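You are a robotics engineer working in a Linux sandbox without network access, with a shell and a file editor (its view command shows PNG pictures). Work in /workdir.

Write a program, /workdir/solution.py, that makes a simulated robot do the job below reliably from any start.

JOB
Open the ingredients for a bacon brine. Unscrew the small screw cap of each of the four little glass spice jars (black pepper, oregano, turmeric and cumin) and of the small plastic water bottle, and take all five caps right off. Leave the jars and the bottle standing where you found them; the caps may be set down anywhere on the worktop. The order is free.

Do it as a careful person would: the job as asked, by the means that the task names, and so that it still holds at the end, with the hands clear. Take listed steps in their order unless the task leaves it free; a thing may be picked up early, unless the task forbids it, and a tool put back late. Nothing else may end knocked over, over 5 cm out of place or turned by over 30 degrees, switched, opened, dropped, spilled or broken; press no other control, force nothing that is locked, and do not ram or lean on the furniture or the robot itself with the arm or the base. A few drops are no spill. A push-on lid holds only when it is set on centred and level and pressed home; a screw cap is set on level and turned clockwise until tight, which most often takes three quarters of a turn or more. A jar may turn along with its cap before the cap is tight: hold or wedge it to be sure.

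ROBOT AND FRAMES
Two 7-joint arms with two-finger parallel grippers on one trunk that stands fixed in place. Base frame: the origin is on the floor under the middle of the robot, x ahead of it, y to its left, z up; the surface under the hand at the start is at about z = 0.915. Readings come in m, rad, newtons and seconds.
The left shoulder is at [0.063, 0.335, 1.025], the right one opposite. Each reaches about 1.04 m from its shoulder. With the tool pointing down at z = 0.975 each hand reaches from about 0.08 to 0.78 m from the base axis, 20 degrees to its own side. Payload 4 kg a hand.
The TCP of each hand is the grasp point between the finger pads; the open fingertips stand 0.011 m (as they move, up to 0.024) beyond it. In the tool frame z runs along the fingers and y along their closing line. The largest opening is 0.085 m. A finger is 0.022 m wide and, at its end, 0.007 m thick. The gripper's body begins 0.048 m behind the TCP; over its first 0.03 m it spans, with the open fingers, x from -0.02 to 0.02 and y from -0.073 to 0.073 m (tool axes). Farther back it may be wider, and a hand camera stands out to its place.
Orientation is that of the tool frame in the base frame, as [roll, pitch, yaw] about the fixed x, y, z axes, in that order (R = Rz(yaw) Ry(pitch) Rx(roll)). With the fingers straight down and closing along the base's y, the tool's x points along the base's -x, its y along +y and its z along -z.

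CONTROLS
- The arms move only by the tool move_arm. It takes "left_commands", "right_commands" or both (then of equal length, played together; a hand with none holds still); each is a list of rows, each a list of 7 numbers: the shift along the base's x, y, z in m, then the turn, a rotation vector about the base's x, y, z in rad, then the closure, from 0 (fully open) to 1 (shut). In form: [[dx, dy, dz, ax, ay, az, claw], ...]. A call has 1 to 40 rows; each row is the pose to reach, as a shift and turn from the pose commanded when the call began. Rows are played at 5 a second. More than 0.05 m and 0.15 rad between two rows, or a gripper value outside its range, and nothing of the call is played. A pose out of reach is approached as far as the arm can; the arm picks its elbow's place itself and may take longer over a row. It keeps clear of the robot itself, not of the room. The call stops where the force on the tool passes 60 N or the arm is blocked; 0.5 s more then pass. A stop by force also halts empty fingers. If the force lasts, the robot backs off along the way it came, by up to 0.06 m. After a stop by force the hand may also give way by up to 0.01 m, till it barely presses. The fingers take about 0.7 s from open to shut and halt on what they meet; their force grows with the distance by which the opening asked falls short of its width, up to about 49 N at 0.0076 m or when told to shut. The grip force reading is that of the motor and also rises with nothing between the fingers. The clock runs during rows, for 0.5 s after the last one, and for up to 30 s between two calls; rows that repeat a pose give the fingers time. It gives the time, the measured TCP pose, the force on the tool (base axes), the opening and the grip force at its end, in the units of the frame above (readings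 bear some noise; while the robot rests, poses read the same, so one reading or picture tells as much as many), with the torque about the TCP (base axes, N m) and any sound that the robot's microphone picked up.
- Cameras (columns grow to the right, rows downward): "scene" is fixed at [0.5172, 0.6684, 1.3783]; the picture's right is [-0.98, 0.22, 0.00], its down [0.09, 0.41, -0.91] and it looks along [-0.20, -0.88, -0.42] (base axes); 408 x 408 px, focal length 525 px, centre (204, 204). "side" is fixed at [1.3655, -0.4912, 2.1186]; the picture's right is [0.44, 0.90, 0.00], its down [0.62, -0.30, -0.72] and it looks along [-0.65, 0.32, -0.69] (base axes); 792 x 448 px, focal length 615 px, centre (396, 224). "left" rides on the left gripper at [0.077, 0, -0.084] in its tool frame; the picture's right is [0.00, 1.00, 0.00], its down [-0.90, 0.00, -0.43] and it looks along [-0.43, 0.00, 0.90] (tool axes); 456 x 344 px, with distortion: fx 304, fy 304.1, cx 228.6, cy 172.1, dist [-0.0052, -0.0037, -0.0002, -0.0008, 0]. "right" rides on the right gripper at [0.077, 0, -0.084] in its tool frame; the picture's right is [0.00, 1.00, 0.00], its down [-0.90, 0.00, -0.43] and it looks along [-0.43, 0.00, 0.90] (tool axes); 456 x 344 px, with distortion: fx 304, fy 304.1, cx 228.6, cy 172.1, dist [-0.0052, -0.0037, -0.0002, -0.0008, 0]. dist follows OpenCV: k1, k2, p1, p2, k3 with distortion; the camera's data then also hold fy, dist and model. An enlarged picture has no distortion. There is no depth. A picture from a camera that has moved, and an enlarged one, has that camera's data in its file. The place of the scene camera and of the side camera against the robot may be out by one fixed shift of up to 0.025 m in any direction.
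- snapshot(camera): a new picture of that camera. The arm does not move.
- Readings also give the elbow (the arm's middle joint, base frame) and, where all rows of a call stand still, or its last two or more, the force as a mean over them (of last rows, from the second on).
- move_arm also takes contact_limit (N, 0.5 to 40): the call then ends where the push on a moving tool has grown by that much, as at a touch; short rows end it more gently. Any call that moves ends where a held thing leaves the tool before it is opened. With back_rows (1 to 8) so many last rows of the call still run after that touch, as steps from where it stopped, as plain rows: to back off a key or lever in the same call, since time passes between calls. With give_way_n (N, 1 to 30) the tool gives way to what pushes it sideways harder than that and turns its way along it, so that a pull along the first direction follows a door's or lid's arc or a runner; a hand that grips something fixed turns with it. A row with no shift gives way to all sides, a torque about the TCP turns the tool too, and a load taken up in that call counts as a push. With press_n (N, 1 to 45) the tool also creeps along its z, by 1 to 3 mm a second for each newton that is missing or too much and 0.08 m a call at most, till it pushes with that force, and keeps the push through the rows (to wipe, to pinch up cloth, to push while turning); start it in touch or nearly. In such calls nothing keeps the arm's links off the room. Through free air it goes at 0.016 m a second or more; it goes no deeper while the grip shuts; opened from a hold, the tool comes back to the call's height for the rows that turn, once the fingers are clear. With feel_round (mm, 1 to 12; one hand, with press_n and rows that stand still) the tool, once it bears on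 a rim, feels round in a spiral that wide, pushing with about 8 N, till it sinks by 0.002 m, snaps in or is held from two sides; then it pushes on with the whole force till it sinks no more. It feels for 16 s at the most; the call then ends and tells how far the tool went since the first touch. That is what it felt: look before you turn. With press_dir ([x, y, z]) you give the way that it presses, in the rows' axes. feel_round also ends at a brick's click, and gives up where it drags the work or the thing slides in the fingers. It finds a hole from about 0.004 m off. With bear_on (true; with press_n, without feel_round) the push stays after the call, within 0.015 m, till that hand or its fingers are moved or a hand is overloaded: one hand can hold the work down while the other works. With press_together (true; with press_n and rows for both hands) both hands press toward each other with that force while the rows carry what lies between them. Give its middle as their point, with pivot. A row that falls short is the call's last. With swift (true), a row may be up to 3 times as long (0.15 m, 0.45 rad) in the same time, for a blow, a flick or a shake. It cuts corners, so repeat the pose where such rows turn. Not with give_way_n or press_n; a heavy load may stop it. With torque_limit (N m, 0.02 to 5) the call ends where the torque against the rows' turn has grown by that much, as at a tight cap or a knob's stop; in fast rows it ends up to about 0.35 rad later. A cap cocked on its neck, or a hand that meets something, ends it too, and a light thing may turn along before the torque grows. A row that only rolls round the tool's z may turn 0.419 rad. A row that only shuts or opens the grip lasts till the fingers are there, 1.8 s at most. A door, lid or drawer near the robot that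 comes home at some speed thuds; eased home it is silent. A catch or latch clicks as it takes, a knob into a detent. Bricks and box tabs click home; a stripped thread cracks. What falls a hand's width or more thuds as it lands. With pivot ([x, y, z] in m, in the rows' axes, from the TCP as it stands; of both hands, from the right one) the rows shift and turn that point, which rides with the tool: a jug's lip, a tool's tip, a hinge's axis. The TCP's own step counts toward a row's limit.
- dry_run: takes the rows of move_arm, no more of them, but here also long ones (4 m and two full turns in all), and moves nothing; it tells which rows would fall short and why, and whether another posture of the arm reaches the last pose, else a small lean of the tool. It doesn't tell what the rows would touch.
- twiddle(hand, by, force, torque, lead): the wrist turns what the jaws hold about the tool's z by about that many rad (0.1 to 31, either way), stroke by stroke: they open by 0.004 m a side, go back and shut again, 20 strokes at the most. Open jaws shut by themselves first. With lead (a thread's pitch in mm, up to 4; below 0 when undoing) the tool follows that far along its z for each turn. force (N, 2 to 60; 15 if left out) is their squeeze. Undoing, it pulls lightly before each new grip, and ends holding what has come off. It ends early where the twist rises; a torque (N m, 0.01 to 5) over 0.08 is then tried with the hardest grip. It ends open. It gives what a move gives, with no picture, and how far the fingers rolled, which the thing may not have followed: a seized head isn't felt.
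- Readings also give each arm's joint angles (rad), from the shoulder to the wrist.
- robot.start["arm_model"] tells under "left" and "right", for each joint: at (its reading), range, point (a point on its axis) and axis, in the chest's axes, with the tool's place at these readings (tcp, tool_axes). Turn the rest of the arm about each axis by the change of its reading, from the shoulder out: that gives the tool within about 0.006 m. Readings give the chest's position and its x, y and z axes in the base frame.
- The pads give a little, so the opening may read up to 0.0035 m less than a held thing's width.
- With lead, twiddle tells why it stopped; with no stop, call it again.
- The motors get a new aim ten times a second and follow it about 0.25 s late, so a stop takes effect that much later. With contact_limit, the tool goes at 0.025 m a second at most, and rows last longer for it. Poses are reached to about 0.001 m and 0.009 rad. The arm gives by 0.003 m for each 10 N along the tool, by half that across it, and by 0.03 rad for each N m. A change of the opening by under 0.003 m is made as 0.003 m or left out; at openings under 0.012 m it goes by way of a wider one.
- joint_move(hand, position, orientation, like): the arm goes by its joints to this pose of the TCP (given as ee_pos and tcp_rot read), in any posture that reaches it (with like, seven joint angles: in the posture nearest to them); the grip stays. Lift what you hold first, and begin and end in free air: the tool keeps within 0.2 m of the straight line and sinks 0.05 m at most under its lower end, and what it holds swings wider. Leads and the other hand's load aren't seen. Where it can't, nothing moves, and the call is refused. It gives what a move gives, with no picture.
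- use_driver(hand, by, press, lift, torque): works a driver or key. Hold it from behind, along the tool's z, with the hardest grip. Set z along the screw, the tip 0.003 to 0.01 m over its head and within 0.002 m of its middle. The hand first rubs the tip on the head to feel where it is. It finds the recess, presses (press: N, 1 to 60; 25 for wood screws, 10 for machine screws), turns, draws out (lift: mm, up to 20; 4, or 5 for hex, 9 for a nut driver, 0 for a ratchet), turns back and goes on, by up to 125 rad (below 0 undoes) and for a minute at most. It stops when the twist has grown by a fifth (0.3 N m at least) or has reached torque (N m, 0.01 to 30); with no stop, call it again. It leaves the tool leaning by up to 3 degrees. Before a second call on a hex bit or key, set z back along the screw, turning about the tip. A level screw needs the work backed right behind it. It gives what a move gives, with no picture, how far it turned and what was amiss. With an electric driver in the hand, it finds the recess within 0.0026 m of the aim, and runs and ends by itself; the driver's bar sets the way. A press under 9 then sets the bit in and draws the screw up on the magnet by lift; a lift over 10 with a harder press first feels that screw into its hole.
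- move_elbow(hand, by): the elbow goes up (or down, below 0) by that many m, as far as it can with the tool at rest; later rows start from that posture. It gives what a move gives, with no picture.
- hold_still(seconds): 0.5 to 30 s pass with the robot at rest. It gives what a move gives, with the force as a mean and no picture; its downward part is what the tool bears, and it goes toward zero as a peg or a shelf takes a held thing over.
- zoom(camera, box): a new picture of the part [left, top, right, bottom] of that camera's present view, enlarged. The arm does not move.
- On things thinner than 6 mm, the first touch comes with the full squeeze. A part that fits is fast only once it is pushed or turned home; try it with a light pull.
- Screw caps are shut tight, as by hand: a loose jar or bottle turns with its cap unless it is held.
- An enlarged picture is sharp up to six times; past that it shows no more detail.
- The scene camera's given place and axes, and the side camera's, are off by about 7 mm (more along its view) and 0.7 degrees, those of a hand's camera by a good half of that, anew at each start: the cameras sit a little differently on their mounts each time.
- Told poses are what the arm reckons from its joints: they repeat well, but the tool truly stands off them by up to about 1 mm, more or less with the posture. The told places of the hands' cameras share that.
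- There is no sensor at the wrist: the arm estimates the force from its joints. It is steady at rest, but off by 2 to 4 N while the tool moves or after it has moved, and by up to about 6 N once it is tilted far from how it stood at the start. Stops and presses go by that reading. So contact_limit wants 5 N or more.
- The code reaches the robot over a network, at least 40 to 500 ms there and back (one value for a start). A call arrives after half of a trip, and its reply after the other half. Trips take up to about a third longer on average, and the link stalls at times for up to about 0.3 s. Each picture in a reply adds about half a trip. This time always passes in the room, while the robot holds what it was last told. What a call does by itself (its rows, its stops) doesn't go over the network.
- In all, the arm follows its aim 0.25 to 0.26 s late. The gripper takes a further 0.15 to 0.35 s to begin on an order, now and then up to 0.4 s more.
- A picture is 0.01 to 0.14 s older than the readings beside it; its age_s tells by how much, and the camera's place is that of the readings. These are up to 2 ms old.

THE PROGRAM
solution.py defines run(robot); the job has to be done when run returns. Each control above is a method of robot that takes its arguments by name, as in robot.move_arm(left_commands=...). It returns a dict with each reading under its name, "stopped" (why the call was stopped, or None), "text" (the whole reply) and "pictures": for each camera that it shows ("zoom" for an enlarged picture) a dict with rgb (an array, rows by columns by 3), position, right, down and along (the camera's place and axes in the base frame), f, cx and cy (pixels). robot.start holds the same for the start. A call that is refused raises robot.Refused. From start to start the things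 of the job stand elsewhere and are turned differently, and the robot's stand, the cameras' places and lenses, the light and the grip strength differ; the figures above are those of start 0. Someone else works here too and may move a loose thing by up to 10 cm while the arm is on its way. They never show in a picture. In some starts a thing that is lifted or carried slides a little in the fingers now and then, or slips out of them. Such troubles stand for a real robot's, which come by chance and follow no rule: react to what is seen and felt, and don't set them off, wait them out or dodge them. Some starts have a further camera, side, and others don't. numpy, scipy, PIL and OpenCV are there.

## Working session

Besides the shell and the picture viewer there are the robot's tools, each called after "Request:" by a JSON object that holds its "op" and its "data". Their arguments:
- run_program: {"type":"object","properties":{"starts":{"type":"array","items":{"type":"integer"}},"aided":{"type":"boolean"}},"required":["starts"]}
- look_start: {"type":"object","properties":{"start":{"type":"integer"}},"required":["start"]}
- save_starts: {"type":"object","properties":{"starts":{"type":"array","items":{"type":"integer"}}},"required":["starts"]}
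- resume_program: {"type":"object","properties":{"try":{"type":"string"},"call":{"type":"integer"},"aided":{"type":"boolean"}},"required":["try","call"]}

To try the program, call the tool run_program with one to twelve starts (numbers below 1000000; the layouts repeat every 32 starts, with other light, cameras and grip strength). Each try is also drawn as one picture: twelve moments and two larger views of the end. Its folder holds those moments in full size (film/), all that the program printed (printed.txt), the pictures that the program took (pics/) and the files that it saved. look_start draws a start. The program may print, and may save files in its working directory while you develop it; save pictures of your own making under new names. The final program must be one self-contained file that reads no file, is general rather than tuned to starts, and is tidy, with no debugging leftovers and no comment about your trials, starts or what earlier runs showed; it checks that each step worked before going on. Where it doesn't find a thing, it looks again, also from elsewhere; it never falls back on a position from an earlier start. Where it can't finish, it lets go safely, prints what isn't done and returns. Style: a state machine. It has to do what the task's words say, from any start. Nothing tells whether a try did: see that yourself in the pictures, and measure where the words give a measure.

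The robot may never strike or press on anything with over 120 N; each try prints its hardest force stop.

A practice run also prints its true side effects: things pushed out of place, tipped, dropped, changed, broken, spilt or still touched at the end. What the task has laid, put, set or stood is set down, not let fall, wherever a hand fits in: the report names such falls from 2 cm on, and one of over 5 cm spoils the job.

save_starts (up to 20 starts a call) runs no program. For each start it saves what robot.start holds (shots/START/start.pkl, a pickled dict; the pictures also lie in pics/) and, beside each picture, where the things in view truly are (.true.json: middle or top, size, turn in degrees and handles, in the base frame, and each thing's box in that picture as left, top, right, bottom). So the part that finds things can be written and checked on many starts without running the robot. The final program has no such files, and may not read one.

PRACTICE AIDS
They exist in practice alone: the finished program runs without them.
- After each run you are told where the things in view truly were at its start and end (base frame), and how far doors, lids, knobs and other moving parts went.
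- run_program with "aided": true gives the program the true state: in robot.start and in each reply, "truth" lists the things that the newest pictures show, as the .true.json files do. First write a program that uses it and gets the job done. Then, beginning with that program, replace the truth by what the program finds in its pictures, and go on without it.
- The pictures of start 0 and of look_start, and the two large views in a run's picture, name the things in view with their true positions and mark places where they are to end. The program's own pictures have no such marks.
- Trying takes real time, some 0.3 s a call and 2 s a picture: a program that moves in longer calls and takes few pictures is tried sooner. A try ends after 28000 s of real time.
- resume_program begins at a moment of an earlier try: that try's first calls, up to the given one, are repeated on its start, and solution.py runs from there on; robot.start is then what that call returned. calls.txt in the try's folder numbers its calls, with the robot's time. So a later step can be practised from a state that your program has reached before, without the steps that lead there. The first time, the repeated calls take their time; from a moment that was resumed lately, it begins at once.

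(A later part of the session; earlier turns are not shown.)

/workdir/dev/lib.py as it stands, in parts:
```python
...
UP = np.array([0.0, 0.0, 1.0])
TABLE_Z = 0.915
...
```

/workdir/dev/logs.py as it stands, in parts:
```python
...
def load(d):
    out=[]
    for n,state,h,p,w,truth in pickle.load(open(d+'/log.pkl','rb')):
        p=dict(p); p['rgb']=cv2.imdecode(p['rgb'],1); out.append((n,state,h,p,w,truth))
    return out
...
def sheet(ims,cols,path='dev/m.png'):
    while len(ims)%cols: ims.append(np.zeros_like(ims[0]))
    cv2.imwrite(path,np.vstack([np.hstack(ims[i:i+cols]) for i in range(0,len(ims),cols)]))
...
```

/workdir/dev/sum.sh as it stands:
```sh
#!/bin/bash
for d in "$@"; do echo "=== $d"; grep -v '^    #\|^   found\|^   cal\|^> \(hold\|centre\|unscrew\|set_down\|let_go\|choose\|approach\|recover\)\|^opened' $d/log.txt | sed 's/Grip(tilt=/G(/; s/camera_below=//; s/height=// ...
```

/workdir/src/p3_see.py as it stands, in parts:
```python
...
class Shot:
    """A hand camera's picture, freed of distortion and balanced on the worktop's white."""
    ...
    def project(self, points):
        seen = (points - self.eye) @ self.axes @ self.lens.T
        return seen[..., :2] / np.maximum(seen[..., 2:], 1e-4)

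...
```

View /workdir/dev/m.png

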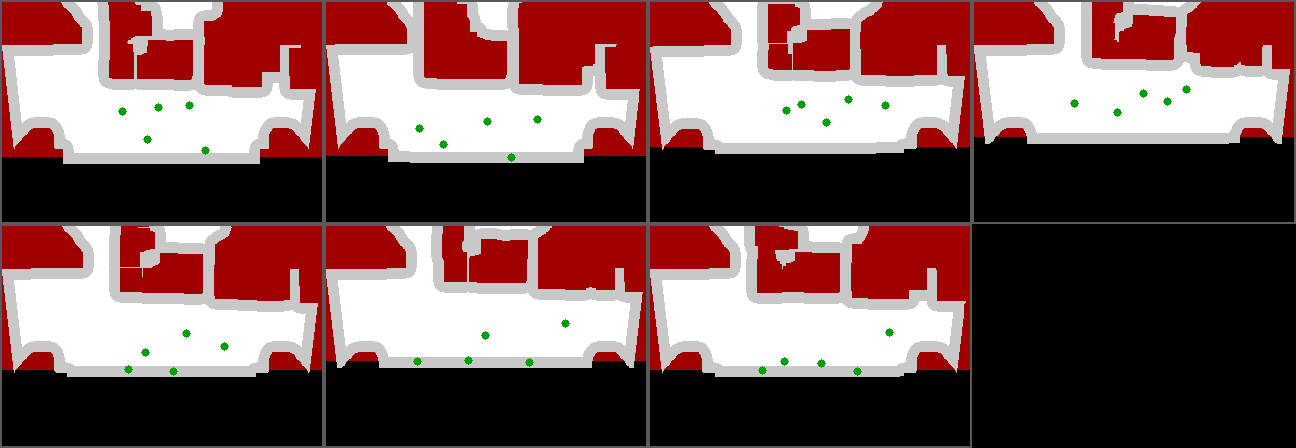

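Request:
{"op": "run_program", "data": {"starts": [111,113,124,117,118,120,121,106,115,122,114,104], "aided": true}}

```text
start 111: the program ran to its end; ended at 768 s after 390 calls; force stops 0; side effects: none; picture: runs/009_start111/film.png
truly, at the start (base frame, m): spice jar middle [0.619, -0.026, 0.965], turned -43.0 degrees; spice jar middle [0.664, 0.257, 0.965], turned 107.0 degrees; spice jar middle [0.643, 0.042, 0.965], turned -6.0 degrees; spice jar middle [0.561, -0.137, 0.965], turned -121.0 degrees; water bottle middle [0.622, -0.249, 1.021], turned 83.0 degrees; lid middle [0.622, -0.249, 1.125], turned 83.0 degrees; lid middle [0.561, -0.137, 1.009], turned -121.0 degrees; lid middle [0.643, 0.042, 1.009], turned -6.0 degrees; lid middle [0.619, -0.026, 1.009], turned -43.0 degrees; lid middle [0.664, 0.257, 1.009], turned 107.0 degrees
truly, at the end (base frame, m): spice jar middle [0.619, -0.026, 0.965], turned -43.0 degrees; spice jar middle [0.664, 0.259, 0.965], turned 108.0 degrees; spice jar middle [0.642, 0.041, 0.965], turned -6.0 degrees; spice jar middle [0.561, -0.138, 0.965], turned -121.0 degrees; water bottle middle [0.622, -0.249, 1.021], turned 83.0 degrees
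All five caps are off and lie on the worktop.

start 113: the program ran to its end; ended at 769 s after 378 calls; force stops 0; side effects: none; picture: runs/009_start113/film.png
truly, at the start (base frame, m): spice jar middle [0.429, 0.1, 0.965], turned 21.0 degrees; spice jar middle [0.558, 0.367, 0.965], turned 172.0 degrees; spice jar middle [0.5, 0.257, 0.965], turned 28.0 degrees; spice jar middle [0.472, -0.142, 0.965], turned 146.0 degrees; water bottle middle [0.608, -0.203, 1.021], turned 90.0 degrees; lid middle [0.472, -0.142, 1.009], turned 146.0 degrees; lid middle [0.429, 0.1, 1.009], turned 21.0 degrees; lid middle [0.608, -0.203, 1.125], turned 90.0 degrees; lid middle [0.5, 0.257, 1.009], turned 28.0 degrees; lid middle [0.558, 0.367, 1.009], turned 172.0 degrees
truly, at the end (base frame, m): spice jar middle [0.428, 0.1, 0.965], turned 21.0 degrees; spice jar middle [0.558, 0.366, 0.965], turned 174.0 degrees; spice jar middle [0.499, 0.256, 0.965], turned 34.0 degrees; spice jar middle [0.472, -0.142, 0.965], turned 145.0 degrees; water bottle middle [0.606, -0.204, 1.021], turned 90.0 degrees
All five caps are off and lie on the worktop.

start 124: the program ran to its end; ended at 788 s after 389 calls; force stops 0; side effects: none; picture: runs/009_start124/film.png
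truly, at the start (base frame, m): spice jar middle [0.469, -0.117, 0.965], turned -1.0 degrees; spice jar middle [0.431, 0.243, 0.965], turned -30.0 degrees; spice jar middle [0.615, 0.074, 0.965], turned 18.0 degrees; spice jar middle [0.548, -0.166, 0.965], turned 90.0 degrees; water bottle middle [0.544, -0.342, 1.021], turned 88.0 degrees; lid middle [0.431, 0.243, 1.009], turned -30.0 degrees; lid middle [0.469, -0.117, 1.009], turned -1.0 degrees; lid middle [0.544, -0.342, 1.125], turned 88.0 degrees; lid middle [0.548, -0.166, 1.009], turned 90.0 degrees; lid middle [0.615, 0.074, 1.009], turned 18.0 degrees
truly, at the end (base frame, m): spice jar middle [0.468, -0.119, 0.965], turned -2.0 degrees; spice jar middle [0.43, 0.243, 0.965], turned -28.0 degrees; spice jar middle [0.615, 0.074, 0.965], turned 18.0 degrees; spice jar middle [0.548, -0.165, 0.965], turned 90.0 degrees; water bottle middle [0.544, -0.342, 1.021], turned 88.0 degrees; lid middle [0.479, 0.33, 0.924], turned -65.0 degrees
truly, parts that move: disposer button slides from 0 (shut) to 6 (open) mm: -0 at the start, -0 to -0 on the way, -0 at the end
All five caps are off and lie on the worktop.

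start 117: the program ran to its end; ended at 837 s after 371 calls; force stops 0; side effects: none; picture: runs/009_start117/film.png
truly, at the start (base frame, m): spice jar middle [0.375, 0.011, 0.965], turned -89.0 degrees; spice jar middle [0.597, 0.229, 0.965], turned 35.0 degrees; spice jar middle [0.519, 0.202, 0.965], turned 112.0 degrees; spice jar middle [0.462, -0.089, 0.965], turned -154.0 degrees; water bottle middle [0.546, -0.252, 1.021], turned 159.0 degrees; lid middle [0.462, -0.089, 1.009], turned -154.0 degrees; lid middle [0.375, 0.011, 1.009], turned -89.0 degrees; lid middle [0.546, -0.252, 1.125], turned 159.0 degrees; lid middle [0.519, 0.202, 1.009], turned 112.0 degrees; lid middle [0.597, 0.229, 1.009], turned 35.0 degrees
truly, at the end (base frame, m): spice jar middle [0.376, 0.01, 0.965], turned -88.0 degrees; spice jar middle [0.597, 0.229, 0.965], turned 35.0 degrees; spice jar middle [0.519, 0.203, 0.965], turned 113.0 degrees; spice jar middle [0.462, -0.089, 0.965], turned -154.0 degrees; water bottle middle [0.546, -0.252, 1.021], turned 160.0 degrees
truly, parts that move: disposer button slides from 0 (shut) to 6 (open) mm: -0 at the start, -0 to -0 on the way, -0 at the end
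All five caps are off and lie on the worktop.

start 118: the program ran to its end; ended at 702 s after 383 calls; force stops 0; side effects: none; picture: runs/009_start118/film.png
truly, at the start (base frame, m): spice jar middle [0.554, -0.065, 0.965], turned 127.0 degrees; spice jar middle [0.651, 0.265, 0.965], turned 106.0 degrees; spice jar middle [0.544, 0.19, 0.965], turned 48.0 degrees; spice jar middle [0.444, -0.127, 0.965], turned -52.0 degrees; water bottle middle [0.466, -0.245, 1.021], turned -166.0 degrees; lid middle [0.466, -0.245, 1.125], turned -166.0 degrees; lid middle [0.444, -0.127, 1.009], turned -52.0 degrees; lid middle [0.554, -0.065, 1.009], turned 127.0 degrees; lid middle [0.544, 0.19, 1.009], turned 48.0 degrees; lid middle [0.651, 0.265, 1.009], turned 106.0 degrees
truly, at the end (base frame, m): spice jar middle [0.553, -0.065, 0.965], turned 127.0 degrees; spice jar middle [0.65, 0.265, 0.965], turned 105.0 degrees; spice jar middle [0.544, 0.19, 0.965], turned 48.0 degrees; spice jar middle [0.444, -0.127, 0.965], turned -51.0 degrees; water bottle middle [0.466, -0.245, 1.021], turned -166.0 degrees
All five caps are off and lie on the worktop.

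start 120: the program ran to its end; ended at 742 s after 385 calls; force stops 0; side effects: none; picture: runs/009_start120/film.png
truly, at the start (base frame, m): spice jar middle [0.485, -0.009, 0.965], turned -54.0 degrees; spice jar middle [0.602, 0.145, 0.965], turned -168.0 degrees; spice jar middle [0.678, 0.103, 0.965], turned -158.0 degrees; spice jar middle [0.57, -0.078, 0.965], turned 97.0 degrees; water bottle middle [0.456, -0.098, 1.021], turned 64.0 degrees; lid middle [0.456, -0.098, 1.125], turned 64.0 degrees; lid middle [0.485, -0.009, 1.009], turned -54.0 degrees; lid middle [0.57, -0.078, 1.009], turned 97.0 degrees; lid middle [0.602, 0.145, 1.009], turned -168.0 degrees; lid middle [0.678, 0.103, 1.009], turned -158.0 degrees
truly, at the end (base frame, m): spice jar middle [0.484, -0.009, 0.965], turned -54.0 degrees; spice jar middle [0.602, 0.145, 0.965], turned -167.0 degrees; spice jar middle [0.676, 0.103, 0.965], turned -158.0 degrees; spice jar middle [0.569, -0.078, 0.965], turned 97.0 degrees; water bottle middle [0.454, -0.098, 1.021], turned 65.0 degrees
All five caps are off and lie on the worktop.

start 121: the program ran to its end; ended at 749 s after 400 calls; force stops 0; side effects: none; picture: runs/009_start121/film.png
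truly, at the start (base frame, m): spice jar middle [0.619, 0.013, 0.965], turned 53.0 degrees; spice jar middle [0.624, 0.322, 0.965], turned -119.0 degrees; spice jar middle [0.689, 0.099, 0.965], turned 9.0 degrees; spice jar middle [0.622, -0.216, 0.965], turned -130.0 degrees; water bottle middle [0.67, -0.304, 1.021], turned -122.0 degrees; lid middle [0.622, -0.216, 1.009], turned -130.0 degrees; lid middle [0.67, -0.304, 1.125], turned -122.0 degrees; lid middle [0.619, 0.013, 1.009], turned 53.0 degrees; lid middle [0.624, 0.322, 1.009], turned -119.0 degrees; lid middle [0.689, 0.099, 1.009], turned 9.0 degrees
truly, at the end (base frame, m): spice jar middle [0.619, 0.013, 0.965], turned 53.0 degrees; spice jar middle [0.624, 0.323, 0.965], turned -117.0 degrees; spice jar middle [0.69, 0.099, 0.965], turned 10.0 degrees; spice jar middle [0.623, -0.216, 0.965], turned -130.0 degrees; water bottle middle [0.671, -0.304, 1.021], turned -121.0 degrees
truly, parts that move: disposer button slides from 0 (shut) to 6 (open) mm: -0 at the start, -0 to -0 on the way, -0 at the end
All five caps are off and lie on the worktop.

start 106: the program ran to its end; ended at 701 s after 377 calls; force stops 0; side effects: none; picture: runs/009_start106/film.png
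truly, at the start (base frame, m): spice jar middle [0.544, 0.02, 0.965], turned 174.0 degrees; spice jar middle [0.584, 0.184, 0.965], turned -173.0 degrees; spice jar middle [0.453, 0.119, 0.965], turned 60.0 degrees; spice jar middle [0.434, -0.198, 0.965], turned -30.0 degrees; water bottle middle [0.647, -0.348, 1.021], turned -153.0 degrees; lid middle [0.453, 0.119, 1.009], turned 60.0 degrees; lid middle [0.434, -0.198, 1.009], turned -30.0 degrees; lid middle [0.544, 0.02, 1.009], turned 174.0 degrees; lid middle [0.584, 0.184, 1.009], turned -173.0 degrees; lid middle [0.647, -0.348, 1.125], turned -153.0 degrees
truly, at the end (base frame, m): spice jar middle [0.543, 0.021, 0.965], turned 175.0 degrees; spice jar middle [0.583, 0.184, 0.965], turned -174.0 degrees; spice jar middle [0.452, 0.12, 0.965], turned 61.0 degrees; spice jar middle [0.435, -0.197, 0.965], turned -30.0 degrees; water bottle middle [0.647, -0.348, 1.021], turned -153.0 degrees
truly, parts that move: disposer button slides from 0 (shut) to 6 (open) mm: -0 at the start, -0 to -0 on the way, -0 at the end; soap spout collar turns from 0 (shut) to 60 (open) degrees: 0 at the start, 0 to 0 on the way, 0 at the end
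All five caps are off and lie on the worktop.

start 115: the program ran to its end; ended at 848 s after 398 calls; force stops 0; side effects: none; picture: runs/009_start115/film.png
truly, at the start (base frame, m): spice jar middle [0.682, 0.049, 0.965], turned -139.0 degrees; spice jar middle [0.539, 0.357, 0.965], turned -67.0 degrees; spice jar middle [0.677, 0.206, 0.965], turned 148.0 degrees; spice jar middle [0.657, -0.04, 0.965], turned 119.0 degrees; water bottle middle [0.611, -0.259, 1.021], turned 136.0 degrees; lid middle [0.611, -0.259, 1.125], turned 135.0 degrees; lid middle [0.539, 0.357, 1.009], turned -67.0 degrees; lid middle [0.657, -0.04, 1.009], turned 119.0 degrees; lid middle [0.677, 0.206, 1.009], turned 148.0 degrees; lid middle [0.682, 0.049, 1.009], turned -139.0 degrees
truly, at the end (base frame, m): spice jar middle [0.682, 0.049, 0.965], turned -138.0 degrees; spice jar middle [0.539, 0.358, 0.965], turned -67.0 degrees; spice jar middle [0.677, 0.207, 0.965], turned 147.0 degrees; spice jar middle [0.657, -0.037, 0.965], turned 123.0 degrees; water bottle middle [0.612, -0.258, 1.021], turned 136.0 degrees
truly, parts that move: disposer button slides from 0 (shut) to 6 (open) mm: -0 at the start, -0 to -0 on the way, -0 at the end
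set_down: the load has slipped out of the left hand
All five caps are off and lie on the worktop.

start 122: the program ran to its end; ended at 790 s after 374 calls; force stops 0; side effects: none; picture: runs/009_start122/film.png
truly, at the start (base frame, m): spice jar middle [0.584, -0.088, 0.965], turned -37.0 degrees; spice jar middle [0.673, 0.242, 0.965], turned -48.0 degrees; spice jar middle [0.52, 0.126, 0.965], turned 54.0 degrees; spice jar middle [0.683, -0.242, 0.965], turned 164.0 degrees; water bottle middle [0.582, -0.429, 1.021], turned 129.0 degrees; lid middle [0.52, 0.126, 1.009], turned 54.0 degrees; lid middle [0.584, -0.088, 1.009], turned -37.0 degrees; lid middle [0.582, -0.429, 1.125], turned 129.0 degrees; lid middle [0.673, 0.242, 1.009], turned -48.0 degrees; lid middle [0.683, -0.242, 1.009], turned 164.0 degrees
truly, at the end (base frame, m): spice jar middle [0.584, -0.087, 0.965], turned -37.0 degrees; spice jar middle [0.673, 0.243, 0.965], turned -47.0 degrees; spice jar middle [0.52, 0.127, 0.965], turned 55.0 degrees; spice jar middle [0.683, -0.241, 0.965], turned 165.0 degrees; water bottle middle [0.581, -0.43, 1.021], turned 129.0 degrees
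truly, parts that move: disposer button slides from 0 (shut) to 6 (open) mm: -0 at the start, -0 to -0 on the way, -0 at the end
approach: no clear way for the left arm
All five caps are off and lie on the worktop.

start 114: the program ran to its end; ended at 631 s after 355 calls; force stops 0; side effects: none; picture: runs/009_start114/film.png
truly, at the start (base frame, m): spice jar middle [0.343, -0.025, 0.965], turned -37.0 degrees; spice jar middle [0.419, 0.278, 0.965], turned -47.0 degrees; spice jar middle [0.324, 0.112, 0.965], turned 179.0 degrees; spice jar middle [0.403, -0.177, 0.965], turned -42.0 degrees; water bottle middle [0.418, -0.396, 1.021], turned 25.0 degrees; lid middle [0.403, -0.177, 1.009], turned -42.0 degrees; lid middle [0.324, 0.112, 1.009], turned 179.0 degrees; lid middle [0.418, -0.396, 1.125], turned 25.0 degrees; lid middle [0.343, -0.025, 1.009], turned -37.0 degrees; lid middle [0.419, 0.278, 1.009], turned -47.0 degrees
truly, at the end (base frame, m): spice jar middle [0.342, -0.024, 0.965], turned -37.0 degrees; spice jar middle [0.42, 0.278, 0.965], turned -47.0 degrees; spice jar middle [0.324, 0.112, 0.965], turned 179.0 degrees; spice jar middle [0.401, -0.176, 0.965], turned -43.0 degrees; water bottle middle [0.417, -0.395, 1.021], turned 25.0 degrees; lid middle [0.403, 0.378, 0.924], turned -88.0 degrees
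truly, parts that move: disposer button slides from 0 (shut) to 6 (open) mm: -0 at the start, -0 to -0 on the way, -0 at the end
All five caps are off and lie on the worktop.

start 104: the program ran to its end; ended at 730 s after 382 calls; force stops 0; side effects: none; picture: runs/009_start104/film.png
truly, at the start (base frame, m): spice jar middle [0.43, -0.027, 0.965], turned 122.0 degrees; spice jar middle [0.395, 0.23, 0.965], turned 107.0 degrees; spice jar middle [0.443, 0.093, 0.965], turned 2.0 degrees; spice jar middle [0.511, -0.198, 0.965], turned 131.0 degrees; water bottle middle [0.558, -0.309, 1.021], turned 78.0 degrees; lid middle [0.443, 0.093, 1.009], turned 2.0 degrees; lid middle [0.395, 0.23, 1.009], turned 107.0 degrees; lid middle [0.43, -0.027, 1.009], turned 122.0 degrees; lid middle [0.558, -0.309, 1.125], turned 78.0 degrees; lid middle [0.511, -0.198, 1.009], turned 131.0 degrees
truly, at the end (base frame, m): spice jar middle [0.43, -0.027, 0.965], turned 123.0 degrees; spice jar middle [0.393, 0.233, 0.965], turned 110.0 degrees; spice jar middle [0.443, 0.095, 0.965], turned 2.0 degrees; spice jar middle [0.509, -0.198, 0.965], turned 131.0 degrees; water bottle middle [0.557, -0.31, 1.021], turned 79.0 degrees
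All five caps are off and lie on the worktop.
```

```bash
cd /workdir; dev/sum.sh runs/009_* | grep -v 'TRUTH at #4 \|TRUTH at #7 \|All five\|> finish\|survey t=0\|stopped in row [34] ' | cut -c1-250
```

```text
=== runs/009_start104
   cpu 5.2
   plan yellow cap at [0.51, -0.2] left G(0.3, False, 0.042, 0.003) az 250 b0 lean 0.00 stroke [ 30. 110.] score 3.92
   centred [ 0.5081 -0.1974] [([0.509, -0.198, 1.009], 131.0)]
   plan water bottle with the yellow cap at [0.56, -0.31] left G(0.3, False, 0.13, 0.008) az 260 b0 lean 0.00 stroke [ 30. 130.] score 3.84
   centred [ 0.5546 -0.309 ] [([0.555, -0.31, 1.125], 78.0)]
   plan green cap at [0.44, 0.09] right G(0.62, True, 0.036, 0.008) az 10 b0 lean 0.00 stroke [350. 390.] score 3.61
   centred [0.4425 0.0963] [([0.443, 0.095, 1.01], 2.0)]
   plan orange cap at [0.43, -0.03] right G(0.62, True, 0.036, 0.008) az 350 b0 lean 0.00 stroke [330. 370.] score 3.61
   centred [ 0.4304 -0.0267] [([0.43, -0.027, 1.009], 123.0)]
   plan yellow cap at [0.39, 0.23] right G(0.42, False, 0.036, 0.008) az 40 b1 lean 0.00 stroke [10. 70.] score 3.51
   centred [0.3917 0.2336] [([0.393, 0.233, 1.009], 109.0)]
> survey t=661 call 358
   cpu 6.1
=== runs/009_start106
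   cpu 7.4
   plan green cap at [0.45, 0.12] left G(0.3, False, 0.042, 0.003) az 30 b1 lean 0.00 stroke [350. 430.] score 3.92
   centred [0.4511 0.1199] [([0.452, 0.12, 1.009], 61.0)]
   plan orange cap at [0.54, 0.02] left G(0.3, False, 0.042, 0.003) az 20 b1 lean 0.00 stroke [340. 420.] score 3.92
   centred [0.5432 0.0204] [([0.543, 0.021, 1.009], 175.0)]
   plan yellow cap at [0.58, 0.18] left G(0.42, False, 0.036, 0.008) az 280 b1 lean -0.44 stroke [40. 90.] score 3.24
   centred [0.5821 0.1831] [([0.583, 0.184, 1.01], -174.0)]
   plan yellow cap at [0.43, -0.2] left G(0.42, False, 0.036, 0.008) az 330 b1 lean 0.00 stroke [300. 360.] score 3.74
   centred [ 0.4338 -0.1971] [([0.435, -0.197, 1.01], -30.0)]
   plan water bottle with the yellow cap at [0.65, -0.35] left G(0.3, False, 0.085, 0.008) az 340 b0 lean -0.22 stroke [290. 390.] score 3.74
   centred [ 0.6466 -0.347 ] [([0.647, -0.348, 1.125], -153.0)]
> survey t=647 call 354
=== runs/009_start111
   cpu 5.2
   plan green cap at [0.64, 0.04] left G(0.42, False, 0.036, 0.008) az 290 b1 lean -0.44 stroke [ 50. 100.] score 3.09
  #25 REFUSED joint_move it found no way there; nothing moved {'hand': 'left', 'position': [0.6867525404111636, 0.22317091558598312, 1.507852629906173], 'like': [-0.18260416377158917, 0.16558168579207
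   centred [0.6409 0.0422] [([0.642, 0.041, 1.01], -6.0)]
> make_room t=184 call 93
   cpu 8.5
   plan orange cap at [0.59, -0.04] left G(0.3, False, 0.042, 0.003) az 340 b1 lean 0.00 stroke [300. 380.] score 3.59
  TRUTH at #116 spice jar [ 0.593 -0.041  0.965] -43.0
   centred [ 0.5917 -0.0441] [([0.592, -0.044, 1.01], -43.0)]
> put_back t=334 call 169
   plan yellow cap at [0.56, -0.14] left G(0.3, False, 0.042, 0.003) az 0 b1 lean 0.00 stroke [320. 400.] score 3.92
   centred [ 0.5591 -0.1366] [([0.561, -0.138, 1.009], -121.0)]
   plan water bottle with the yellow cap at [0.62, -0.25] left G(0.3, False, 0.13, 0.008) az 0 b0 lean -0.22 stroke [320. 400.] score 3.60
   centred [ 0.6209 -0.248 ] [([0.622, -0.249, 1.125], 83.0)]
   plan yellow cap at [0.66, 0.26] right G(0.3, False, 0.042, 0.003) az 10 b1 lean 0.00 stroke [330. 410.] score 3.92
   centred [0.6629 0.2589] [([0.664, 0.258, 1.01], 108.0)]
> survey t=701 call 366
=== runs/009_start113
   plan green cap at [0.5, 0.26] right G(0.3, False, 0.042, 0.003) az 110 b0 lean 0.00 stroke [250. 330.] score 3.92
   centred [0.4992 0.2567] [([0.499, 0.257, 1.01], 29.0)]
> make_room t=168 call 83
   cpu 7.1
   plan yellow cap at [0.56, 0.4] right G(0.3, False, 0.042, 0.003) az 20 b0 lean 0.00 stroke [340. 420.] score 3.54
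  TRUTH at #104 spice jar [0.557 0.398 0.965] 172.0
   centred [0.5565 0.3998] [([0.556, 0.4, 1.01], 173.0)]
> put_back t=322 call 157
   plan yellow cap at [0.47, -0.14] right G(0.3, False, 0.042, 0.003) az 330 b1 lean 0.00 stroke [290. 370.] score 3.91
   centred [ 0.4726 -0.1423] [([0.472, -0.142, 1.01], 145.0)]
   plan water bottle with the yellow cap at [0.61, -0.2] left G(0.3, False, 0.085, 0.008) az 260 b0 lean -0.22 stroke [350. 450.] score 3.74
   centred [ 0.6061 -0.2031] [([0.606, -0.203, 1.125], 89.0)]
   plan orange cap at [0.43, 0.1] right G(0.42, False, 0.036, 0.008) az 80 b1 lean 0.00 stroke [230. 290.] score 3.64
   centred [0.4292 0.0995] [([0.428, 0.1, 1.01], 21.0)]
> survey t=708 call 355
    #74 151s move_ l n1 [0.4051, 0.2907, 0.94] F [1.3, 0.5, 1.3] Mz -0.2 w 0.0388 57.0 q [0.06, 0.23, -0.06, 1.98, 0.02, 0.94, 0.79] EXTRA ["stopped in row 1 (left hand): the force on the tool changed by as much as was asked; the commanded pose now l
=== runs/009_start114
   cpu 5.2
   plan orange cap at [0.34, -0.02] left G(0.42, False, 0.036, 0.008) az 220 b0 lean 0.00 stroke [10. 70.] score 3.12
   centred [ 0.3413 -0.0234] [([0.342, -0.024, 1.009], -37.0)]
   plan green cap at [0.32, 0.12] left G(0.42, False, 0.036, 0.008) az 270 b1 lean 0.00 stroke [ 60. 120.] score 3.24
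   centred [0.3228 0.1131] [([0.324, 0.112, 1.01], 179.0)]
   plan yellow cap at [0.4, -0.17] left G(0.3, False, 0.042, 0.003) az 240 b1 lean 0.00 stroke [ 20. 100.] score 3.89
   centred [ 0.4007 -0.1749] [([0.401, -0.176, 1.009], -43.0)]
   plan yellow cap at [0.42, 0.28] right G(0.3, False, 0.042, 0.003) az 120 b0 lean 0.00 stroke [260. 340.] score 3.92
   centred [0.419  0.2804] [([0.42, 0.279, 1.01], -47.0)]
   plan water bottle with the yellow cap at [0.42, -0.39] left G(0.3, False, 0.085, 0.008) az 250 b0 lean 0.00 stroke [ 20. 120.] score 4.00
   centred [ 0.4163 -0.3941] [([0.417, -0.396, 1.125], 25.0)]
> survey t=574 call 333
=== runs/009_start115
   plan yellow cap at [0.66, -0.04] left G(0.3, False, 0.042, 0.003) az 20 b1 lean -0.22 stroke [ 0. 40.] score 3.24
   centred [ 0.6542 -0.0352] [([0.656, -0.038, 1.009], 121.0)]
   plan orange cap at [0.68, 0.05] right G(0.3, False, 0.042, 0.003) az 330 b0 lean -0.22 stroke [310. 350.] score 2.90
   centred [0.6822 0.0491] [([0.682, 0.049, 1.009], -139.0)]
set_down: the load has slipped out of the left hand
> survey t=357 call 172
   plan green cap at [0.68, 0.21] right G(0.3, False, 0.042, 0.003) az 10 b1 lean 0.00 stroke [330. 410.] score 3.92
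   centred [0.6767 0.2078] [([0.677, 0.207, 1.01], 148.0)]
   plan yellow cap at [0.54, 0.36] right G(0.3, False, 0.042, 0.003) az 20 b1 lean 0.00 stroke [340. 420.] score 3.92
   centred [0.5387 0.3576] [([0.539, 0.357, 1.009], -67.0)]
   plan water bottle with the yellow cap at [0.61, -0.26] left G(0.3, False, 0.085, 0.008) az 0 b0 lean -0.22 stroke [310. 410.] score 3.74
   centred [ 0.6106 -0.256 ] [([0.612, -0.258, 1.125], 136.0)]
> survey t=789 call 375
=== runs/009_start117
   plan yellow cap at [0.6, 0.23] left G(0.42, False, 0.036, 0.008) az 280 b0 lean -0.44 stroke [40. 70.] score 2.51
   centred [0.5956 0.2294] [([0.597, 0.229, 1.009], 35.0)]
   plan green cap at [0.52, 0.2] right G(0.3, False, 0.042, 0.003) az 20 b1 lean 0.00 stroke [340. 420.] score 3.92
   centred [0.5185 0.2029] [([0.519, 0.203, 1.01], 113.0)]
   plan yellow cap at [0.46, -0.09] right G(0.3, False, 0.042, 0.003) az 70 b1 lean 0.00 stroke [210. 290.] score 3.46
   centred [ 0.4616 -0.088 ] [([0.462, -0.089, 1.009], -154.0)]
   plan orange cap at [0.38, 0.01] left G(0.3, False, 0.042, 0.003) az 260 b1 lean 0.00 stroke [ 40. 120.] score 3.90
   centred [0.3753 0.0111] [([0.376, 0.011, 1.009], -89.0)]
   plan water bottle with the yellow cap at [0.54, -0.25] left G(0.3, False, 0.085, 0.008) az 340 b1 lean 0.00 stroke [290. 390.] score 4.00
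   centred [ 0.5458 -0.2511] [([0.546, -0.252, 1.125], 160.0)]
> survey t=764 call 348
=== runs/009_start118
   plan yellow cap at [0.44, -0.13] left G(0.3, False, 0.042, 0.003) az 280 b1 lean 0.00 stroke [ 60. 140.] score 3.84
  #25 REFUSED joint_move it found no way there; nothing moved {'hand': 'left', 'position': [0.5973670295010207, 0.05187416389236432, 1.4035496276917756], 'like': [0.1281326181937223, 0.080585582196986
   centred [ 0.444  -0.1265] [([0.444, -0.127, 1.009], -52.0)]
   plan water bottle with the yellow cap at [0.47, -0.24] left G(0.3, False, 0.13, 0.008) az 330 b1 lean 0.00 stroke [280. 380.] score 3.82
   centred [ 0.4672 -0.2435] [([0.466, -0.245, 1.125], -166.0)]
   plan orange cap at [0.55, -0.07] left G(0.3, False, 0.042, 0.003) az 300 b1 lean 0.00 stroke [260. 340.] score 3.81
   centred [ 0.5556 -0.0658] [([0.553, -0.066, 1.009], 127.0)]
   plan yellow cap at [0.65, 0.26] left G(0.42, False, 0.036, 0.008) az 290 b1 lean -0.66 stroke [40. 70.] score 2.82
   centred [0.6502 0.2647] [([0.65, 0.264, 1.009], 105.0)]
   plan green cap at [0.54, 0.19] right G(0.3, False, 0.042, 0.003) az 0 b1 lean 0.00 stroke [320. 400.] score 3.92
   centred [0.5443 0.1896] [([0.544, 0.19, 1.009], 49.0)]
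> survey t=634 call 359
   cpu 5.3
    #287 501s move_ r n2 [0.7177, 0.1903, 0.9398] F [-2.6, 0.3, 3.5] Mz 0.04 w 0.0384 46.1 q [0.64, 0.97, 0.04, 0.86, -0.26, 0.68, 0.34] EXTRA ["stopped in row 2 (right hand): the force on the tool changed by as much as was asked; the commanded pose 
=== runs/009_start120
   cpu 5.2
   plan yellow cap at [0.6, 0.14] right G(0.3, False, 0.042, 0.003) az 0 b1 lean 0.00 stroke [320. 400.] score 3.92
   centred [0.6015 0.1453] [([0.602, 0.145, 1.009], -167.0)]
   plan green cap at [0.68, 0.1] right G(0.42, False, 0.036, 0.008) az 90 b0 lean -0.22 stroke [270. 320.] score 3.46
   centred [0.6747 0.1036] [([0.676, 0.103, 1.01], -158.0)]
   plan water bottle with the yellow cap at [0.46, -0.1] right G(0.3, False, 0.085, 0.008) az 90 b1 lean -0.22 stroke [250. 350.] score 3.74
   centred [ 0.4537 -0.0975] [([0.454, -0.098, 1.125], 65.0)]
   plan orange cap at [0.48, -0.01] left G(0.62, True, 0.036, 0.008) az 290 b0 lean 0.00 stroke [ 80. 120.] score 3.28
   centred [ 0.4841 -0.0087] [([0.485, -0.009, 1.01], -54.0)]
   plan yellow cap at [0.57, -0.08] right G(0.42, False, 0.036, 0.008) az 100 b0 lean -0.22 stroke [250. 290.] score 3.25
   centred [ 0.5685 -0.0774] [([0.569, -0.078, 1.01], 97.0)]
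> survey t=682 call 363
=== runs/009_start121
   plan yellow cap at [0.62, -0.21] left G(0.3, False, 0.042, 0.003) az 300 b1 lean 0.00 stroke [ 80. 140.] score 3.49
   centred [ 0.6219 -0.2156] [([0.623, -0.216, 1.01], -130.0)]
   plan water bottle with the yellow cap at [0.67, -0.3] left G(0.3, False, 0.13, 0.008) az 350 b0 lean -0.22 stroke [320. 390.] score 3.17
   centred [ 0.6708 -0.3006] [([0.671, -0.302, 1.125], -121.0)]
   plan green cap at [0.69, 0.1] left G(0.42, False, 0.036, 0.008) az 310 b1 lean -0.66 stroke [60. 90.] score 2.82
   centred [0.6894 0.1006] [([0.69, 0.099, 1.009], 10.0)]
   plan orange cap at [0.62, 0.01] right G(0.42, False, 0.036, 0.008) az 60 b1 lean -0.22 stroke [250. 290.] score 3.44
   centred [0.6186 0.0135] [([0.619, 0.013, 1.01], 53.0)]
   plan yellow cap at [0.62, 0.32] right G(0.3, False, 0.042, 0.003) az 20 b0 lean 0.00 stroke [340. 420.] score 3.90
   centred [0.6228 0.324 ] [([0.624, 0.323, 1.01], -117.0)]
> survey t=680 call 376
   cpu 5.2
=== runs/009_start122
   plan orange cap at [0.58, -0.09] left G(0.3, False, 0.042, 0.003) az 0 b1 lean 0.00 stroke [320. 400.] score 3.92
   centred [ 0.5835 -0.0868] [([0.584, -0.087, 1.01], -37.0)]
   plan yellow cap at [0.68, -0.24] left G(0.3, False, 0.042, 0.003) az 340 b1 lean 0.00 stroke [300. 380.] score 3.92
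   centred [ 0.682  -0.2383] [([0.684, -0.241, 1.01], 165.0)]
   plan green cap at [0.52, 0.13] right G(0.3, False, 0.042, 0.003) az 10 b1 lean 0.00 stroke [330. 410.] score 3.92
   centred [0.5189 0.1279] [([0.52, 0.127, 1.01], 55.0)]
   plan yellow cap at [0.67, 0.24] right G(0.3, False, 0.042, 0.003) az 10 b1 lean 0.00 stroke [330. 410.] score 3.92
   centred [0.6714 0.2446] [([0.673, 0.243, 1.009], -47.0)]
   plan water bottle with the yellow cap at [0.58, -0.43] left G(0.3, False, 0.085, 0.008) az 330 b0 lean 0.00 stroke [280. 380.] score 4.00
approach: no clear way for the left arm
> survey t=555 call 271
   plan water bottle with the yellow cap at [0.58, -0.43] left G(0.3, False, 0.13, 0.008) az 280 b0 lean 0.00 stroke [230. 330.] score 3.98
   centred [ 0.5779 -0.4283] [([0.579, -0.43, 1.125], 129.0)]
> survey t=727 call 352
=== runs/009_start124
   plan yellow cap at [0.55, -0.17] right G(0.42, False, 0.036, 0.008) az 50 b1 lean -0.44 stroke [250. 290.] score 1.73
> make_room t=59 call 22
   plan yellow cap at [0.57, -0.18] left G(0.62, True, 0.036, 0.008) az 260 b0 lean 0.00 stroke [240. 280.] score 3.36
  TRUTH at #43 spice jar [ 0.574 -0.181  0.965] 90.0
   centred [ 0.572  -0.1813] [([0.573, -0.181, 1.01], 90.0)]
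> put_back t=228 call 112
   plan orange cap at [0.47, -0.12] right G(0.3, False, 0.042, 0.003) az 330 b1 lean 0.00 stroke [290. 370.] score 3.91
   centred [ 0.4677 -0.1195] [([0.468, -0.119, 1.01], -2.0)]
   plan water bottle with the yellow cap at [0.54, -0.34] left G(0.3, False, 0.085, 0.008) az 330 b1 lean 0.00 stroke [280. 380.] score 4.00
   centred [ 0.5441 -0.3403] [([0.544, -0.342, 1.125], 88.0)]
   plan green cap at [0.61, 0.07] right G(0.3, False, 0.042, 0.003) az 0 b1 lean 0.00 stroke [320. 400.] score 3.92
   centred [0.6139 0.0729] [([0.615, 0.074, 1.01], 18.0)]
   plan yellow cap at [0.43, 0.24] right G(0.3, False, 0.042, 0.003) az 80 b1 lean 0.00 stroke [ 40. 120.] score 3.90
   centred [0.429  0.2429] [([0.43, 0.243, 1.01], -28.0)]
> survey t=728 call 366
```

View /workdir/runs/009_start115/film.png

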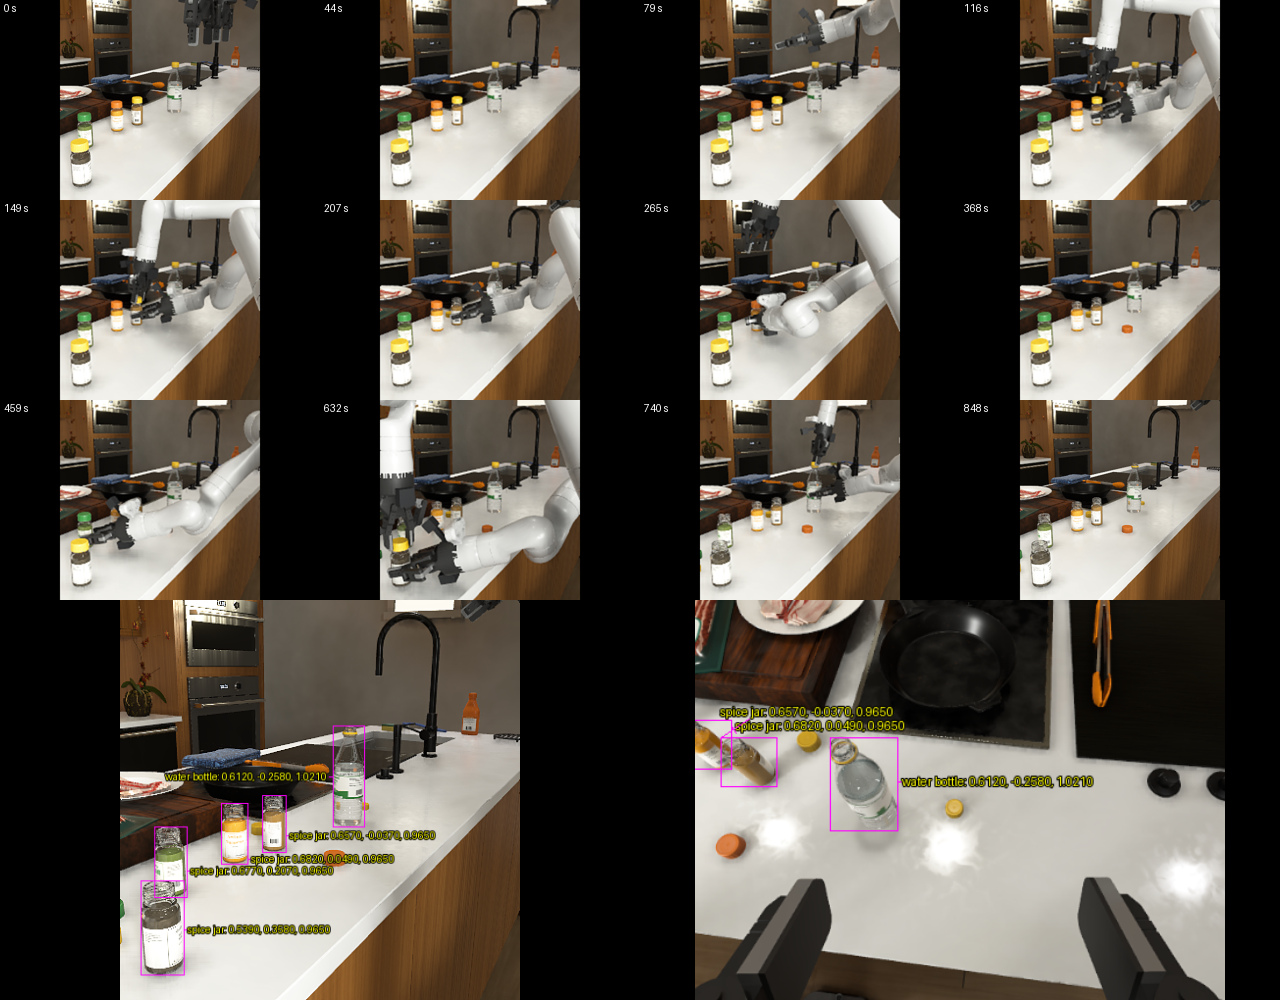

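```bash
cd /workdir; grep -B14 -A8 'slipped' runs/009_start115/log.txt | cut -c1-330; grep -A8 'found' runs/009_start115/log.txt | grep found | sed -n '6,14p'; python3 dev/logs.py 009_start115:172-194 | cut -c1-420
```

```text
    #155 319s move_ l n6 [0.6767, 0.0498, 1.0272] F [-1.4, -2.7, -0.7] Mz 0.19 w 0.0387 47.6 q [0.46, 0.78, 0.03, 0.76, 0.03, 1.38, -0.27]  
    #156 320s move_ l n1 [0.6767, 0.0499, 1.0273] F [-0.5, -1.7, -1.3] Mz 0.19 w 0.0508 0.1 q [0.46, 0.78, 0.03, 0.76, 0.03, 1.38, -0.27]  
    #157 322s move_ l n6 [0.6786, 0.0527, 1.0268] F [-2.1, -0.4, -0.3] Mz 0.18 w 0.0508 0.2 q [0.32, 0.82, -0.17, 0.71, 0.03, 1.42, 0.45]  
    #158 324s move_ l n1 [0.6785, 0.0527, 1.0269] F [-2.2, -0.5, -0.3] Mz 0.2 w 0.0384 47.9 q [0.32, 0.82, -0.17, 0.71, 0.03, 1.42, 0.45]  
    #159 326s move_ l n6 [0.6771, 0.0499, 1.0273] F [-2.1, -1.3, 0.8] Mz 0.07 w 0.0384 48.1 q [0.46, 0.78, 0.03, 0.77, 0.04, 1.38, -0.27]  
    #160 327s move_ l n1 [0.6771, 0.0499, 1.0274] F [-0.9, -1.1, 0.8] Mz 0.05 w 0.0515 0.1 q [0.46, 0.78, 0.03, 0.77, 0.04, 1.38, -0.27]  
    #161 329s move_ l n6 [0.6793, 0.0528, 1.0269] F [-1.6, -2.0, -0.8] Mz 0.19 w 0.0515 0.0 q [0.31, 0.82, -0.17, 0.72, 0.03, 1.42, 0.45]  
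    #162 331s move_ l n1 [0.679, 0.0525, 1.0269] F [-1.8, -2.3, -0.5] Mz 0.22 w 0.0391 47.0 q [0.32, 0.82, -0.17, 0.72, 0.03, 1.42, 0.45]  
    #163 333s move_ l n6 [0.6773, 0.05, 1.0277] F [-2.4, -2.8, -2.1] Mz 0.08 w 0.0391 47.1 q [0.46, 0.79, 0.03, 0.75, 0.04, 1.39, -0.27]  
    #164 334s move_ l n3 [0.6774, 0.0501, 1.0326] F [-2.2, -2.2, -2.7] Mz 0.11 w 0.0391 47.4 q [0.46, 0.79, 0.03, 0.74, 0.04, 1.41, -0.27]  
> set_down t=334 call 164
    #165 338s move_ l n3 [0.6767, 0.0502, 1.0552] F [-1.3, -1.4, -2.1] Mz 0.1 w 0.0391 47.7 q [0.46, 0.8, 0.03, 0.65, 0.03, 1.48, -0.27]  
    #166 341s move_ l n10 [0.5282, -0.0745, 1.0552] F [0.4, -1.2, -1.1] Mz 0.04 w 0.0391 47.6 q [0.48, 0.68, -0.33, 0.91, 0.05, 1.41, 0.74]  
    #167 342s move_ l n6 [0.5285, -0.0744, 1.0002] F [0.2, -1.6, -2.1] Mz 0.18 w 0.0 32.4 q [0.47, 0.7, -0.33, 1.06, 0.06, 1.25, 0.75] EXTRA ['stopped in row 4 (left hand): the held thing left the tool; the commanded pose is now the measured one'] stopped in row 4 (left hand): the held thing left the tool; the commanded pose is 
set_down: the load has slipped out of the left hand
> recover t=342 call 167
    #168 344s move_ l n1 [0.5285, -0.0744, 1.0003] F [0.3, -1.7, -2.1] Mz 0.19 w 0.0505 0.1 q [0.47, 0.7, -0.33, 1.06, 0.06, 1.25, 0.75]  
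    #169 347s move_ l n11 [0.5285, -0.0745, 1.2097] F [-0.8, -2.0, -1.7] Mz 0.16 w 0.0505 0.1 q [0.55, 0.68, -0.32, 0.41, 0.07, 1.79, 0.73]  
    #170 352s joint l n0 [0.42, 0.4196, 1.3602] F [0.5, -1.3, -1.2] Mz 0.11 w 0.0505 0.0 q [-0.76, -0.27, 0.0, 1.41, -0.64, 1.41, 0.8]  
    #171 353s move_ r n1 [0.6788, 0.0504, 0.9572] F [-2.4, 1.0, -1.7] Mz 0.3 w 0.0629 0.0 q [1.0, 1.1, 0.08, 1.04, 1.3, 1.31, -2.09]  
    #172 357s move_ r n16 [0.6594, 0.0609, 1.2103] F [-2.0, 1.6, -3.1] Mz 0.33 w 0.0629 0.0 q [1.02, 0.88, 0.08, 0.66, 1.2, 1.51, -1.52]  
> survey t=357 call 172
    #173 359s move_ l n1 [0.4201, 0.4196, 1.36] F [0.3, -0.9, -0.8] Mz 0.08 w 0.0853 0.0 q [-0.76, -0.27, 0.0, 1.41, -0.64, 1.41, 0.8]  
   found spice jar orange [ 0.5237 -0.0299] loose  5
   found spice jar yellow [ 0.7343 -0.0984] loose  4
   found spice jar green [0.6755 0.2075]   3
   found water bottle yellow [ 0.6101 -0.2579]   3
   found spice jar yellow [0.5378 0.3577]   2
   found spice jar yellow [ 0.6542 -0.0352]  open 0
   found spice jar orange [0.6822 0.0491]  open 0
   found spice jar orange [ 0.5237 -0.0305] loose  5
   found spice jar yellow [ 0.7338 -0.0986] loose  4
009_start115 178 left [('spice', 'yellow', '', 1.0, [0.537, 0.361]), ('water', 'yellow', '', 0.77, [0.484, 0.313]), ('spice', 'green', '', 0.96, [0.674, 0.21]), ('spice', 'green', 'loose', 0.68, [0.741, 0.214])]
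009_start115 181 left [('spice', 'orange', '', 0.65, [0.507, 0.023]), ('spice', 'orange', 'loose', 1.0, [0.521, -0.033]), ('spice', 'yellow', '', 0.99, [0.535, 0.356]), ('water', 'yellow', '', 0.97, [0.509, 0.353]), ('spice', 'yellow', 'loose', 0.9, [0.732, -0.101]), ('spice', 'green', '', 0.97, [0.672, 0.206]), ('spice', 'green', 'loose', 0.79, [0.715, 0.182])]
009_start115 184 left [('spice', 'orange', 'loose', 1.0, [0.525, -0.036]), ('spice', 'yellow', '', 0.47, [0.706, -0.466]), ('spice', 'green', '', 0.99, [0.677, 0.204]), ('spice', 'green', 'loose', 0.62, [0.743, 0.185])]
009_start115 189 right [('spice', 'orange', 'loose', 1.0, [0.52, -0.032]), ('water', 'yellow', '', 0.56, [0.608, -0.26]), ('spice', 'yellow', 'loose', 0.99, [0.732, -0.099])]
009_start115 192 right [('spice', 'orange', 'loose', 0.99, [0.519, -0.031]), ('spice', 'yellow', '', 0.91, [0.661, -0.229]), ('water', 'yellow', '', 0.87, [0.606, -0.256]), ('spice', 'yellow', 'loose', 0.94, [0.73, -0.096])]
```

View /workdir/dev/m.png

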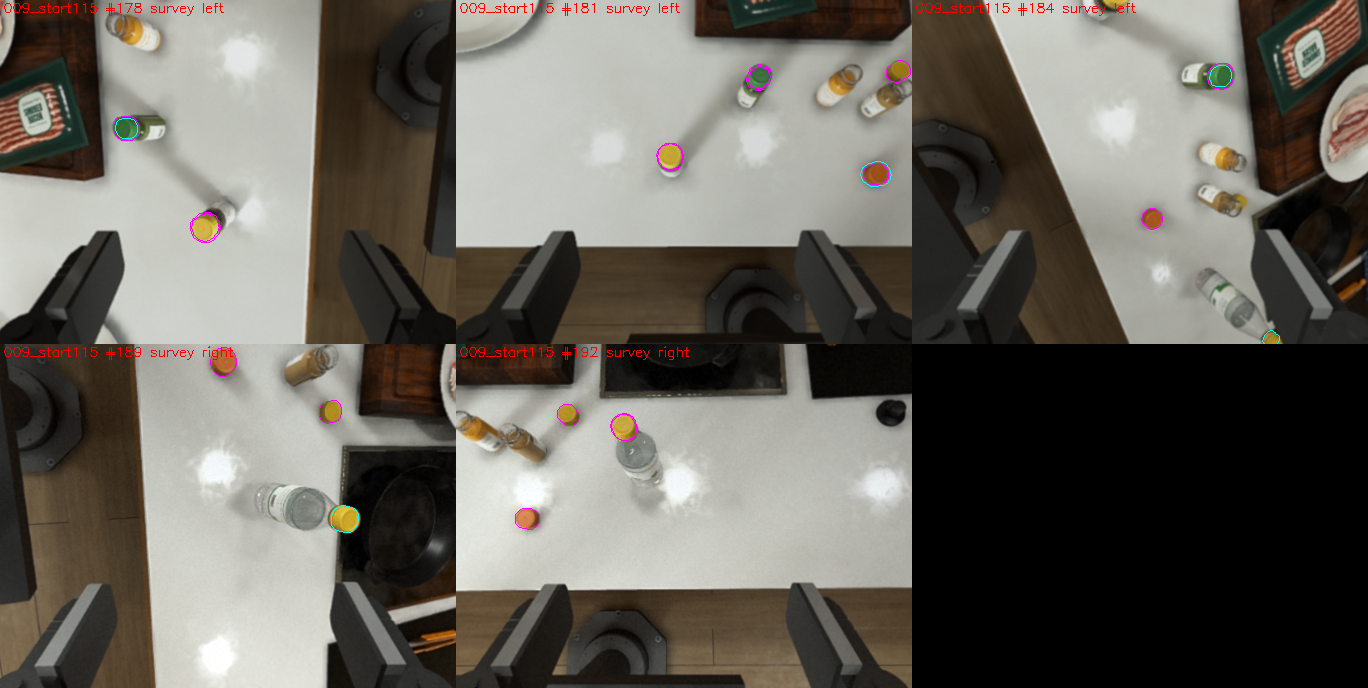

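```bash
cd /workdir; cat > dev/t10.py <<'EOF'
import sys; sys.path.insert(0,'dev')
from logs import *
ims=[]
for d in sys.argv[1:]:
    L=load(d); T={}
    for l in L:
        for t in l[5] or []:
            if t['name'] in('spice jar','water bottle'):
                c=np.array(t['centre'][:2]+[TABLE_Z]); k=next((k for k in T if np.linalg.norm(T[k][0]-c)<0.06),len(T)); T[k]=(c,t['name'])
    row=[]
    for c,name in T.values():
        n=0
        for _,state,h,p,w,t in L[-6:]:
            s=Shot(h,p,w); im=cv2.undistort(p['rgb'],s.lens,np.array(p['dist']))[...,::-1]
            H=0.05 if name[0]=='s' else 0.12; px=s.project(c+H*UP); r=34 if name[0]=='s' else 68
            if n<2 and 30<px[0]<426 and 30<px[1]<250:
                a=cv2.getRectSubPix(np.ascontiguousarray(im),(2*r,2*r),tuple(map(float,px))); a=cv2.resize(a,(136,136),interpolation=cv2.INTER_CUBIC)
                m=cv2.getRectSubPix((255*~((s.value>0.42)&(s.saturation<0.2))).astype(np.uint8),(2*r,2*r),tuple(map(float,px))); m=cv2.resize(m,(136,136))
                row.append(np.vstack([a,np.dstack([m]*3)])); n+=1
    ims+= (row+[np.zeros_like(row[0])]*10)[:10]
sheet(ims,10)
EOF
python3 dev/t10.py runs/009_start{104,115,120,122}
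```

```text
(no output)
```

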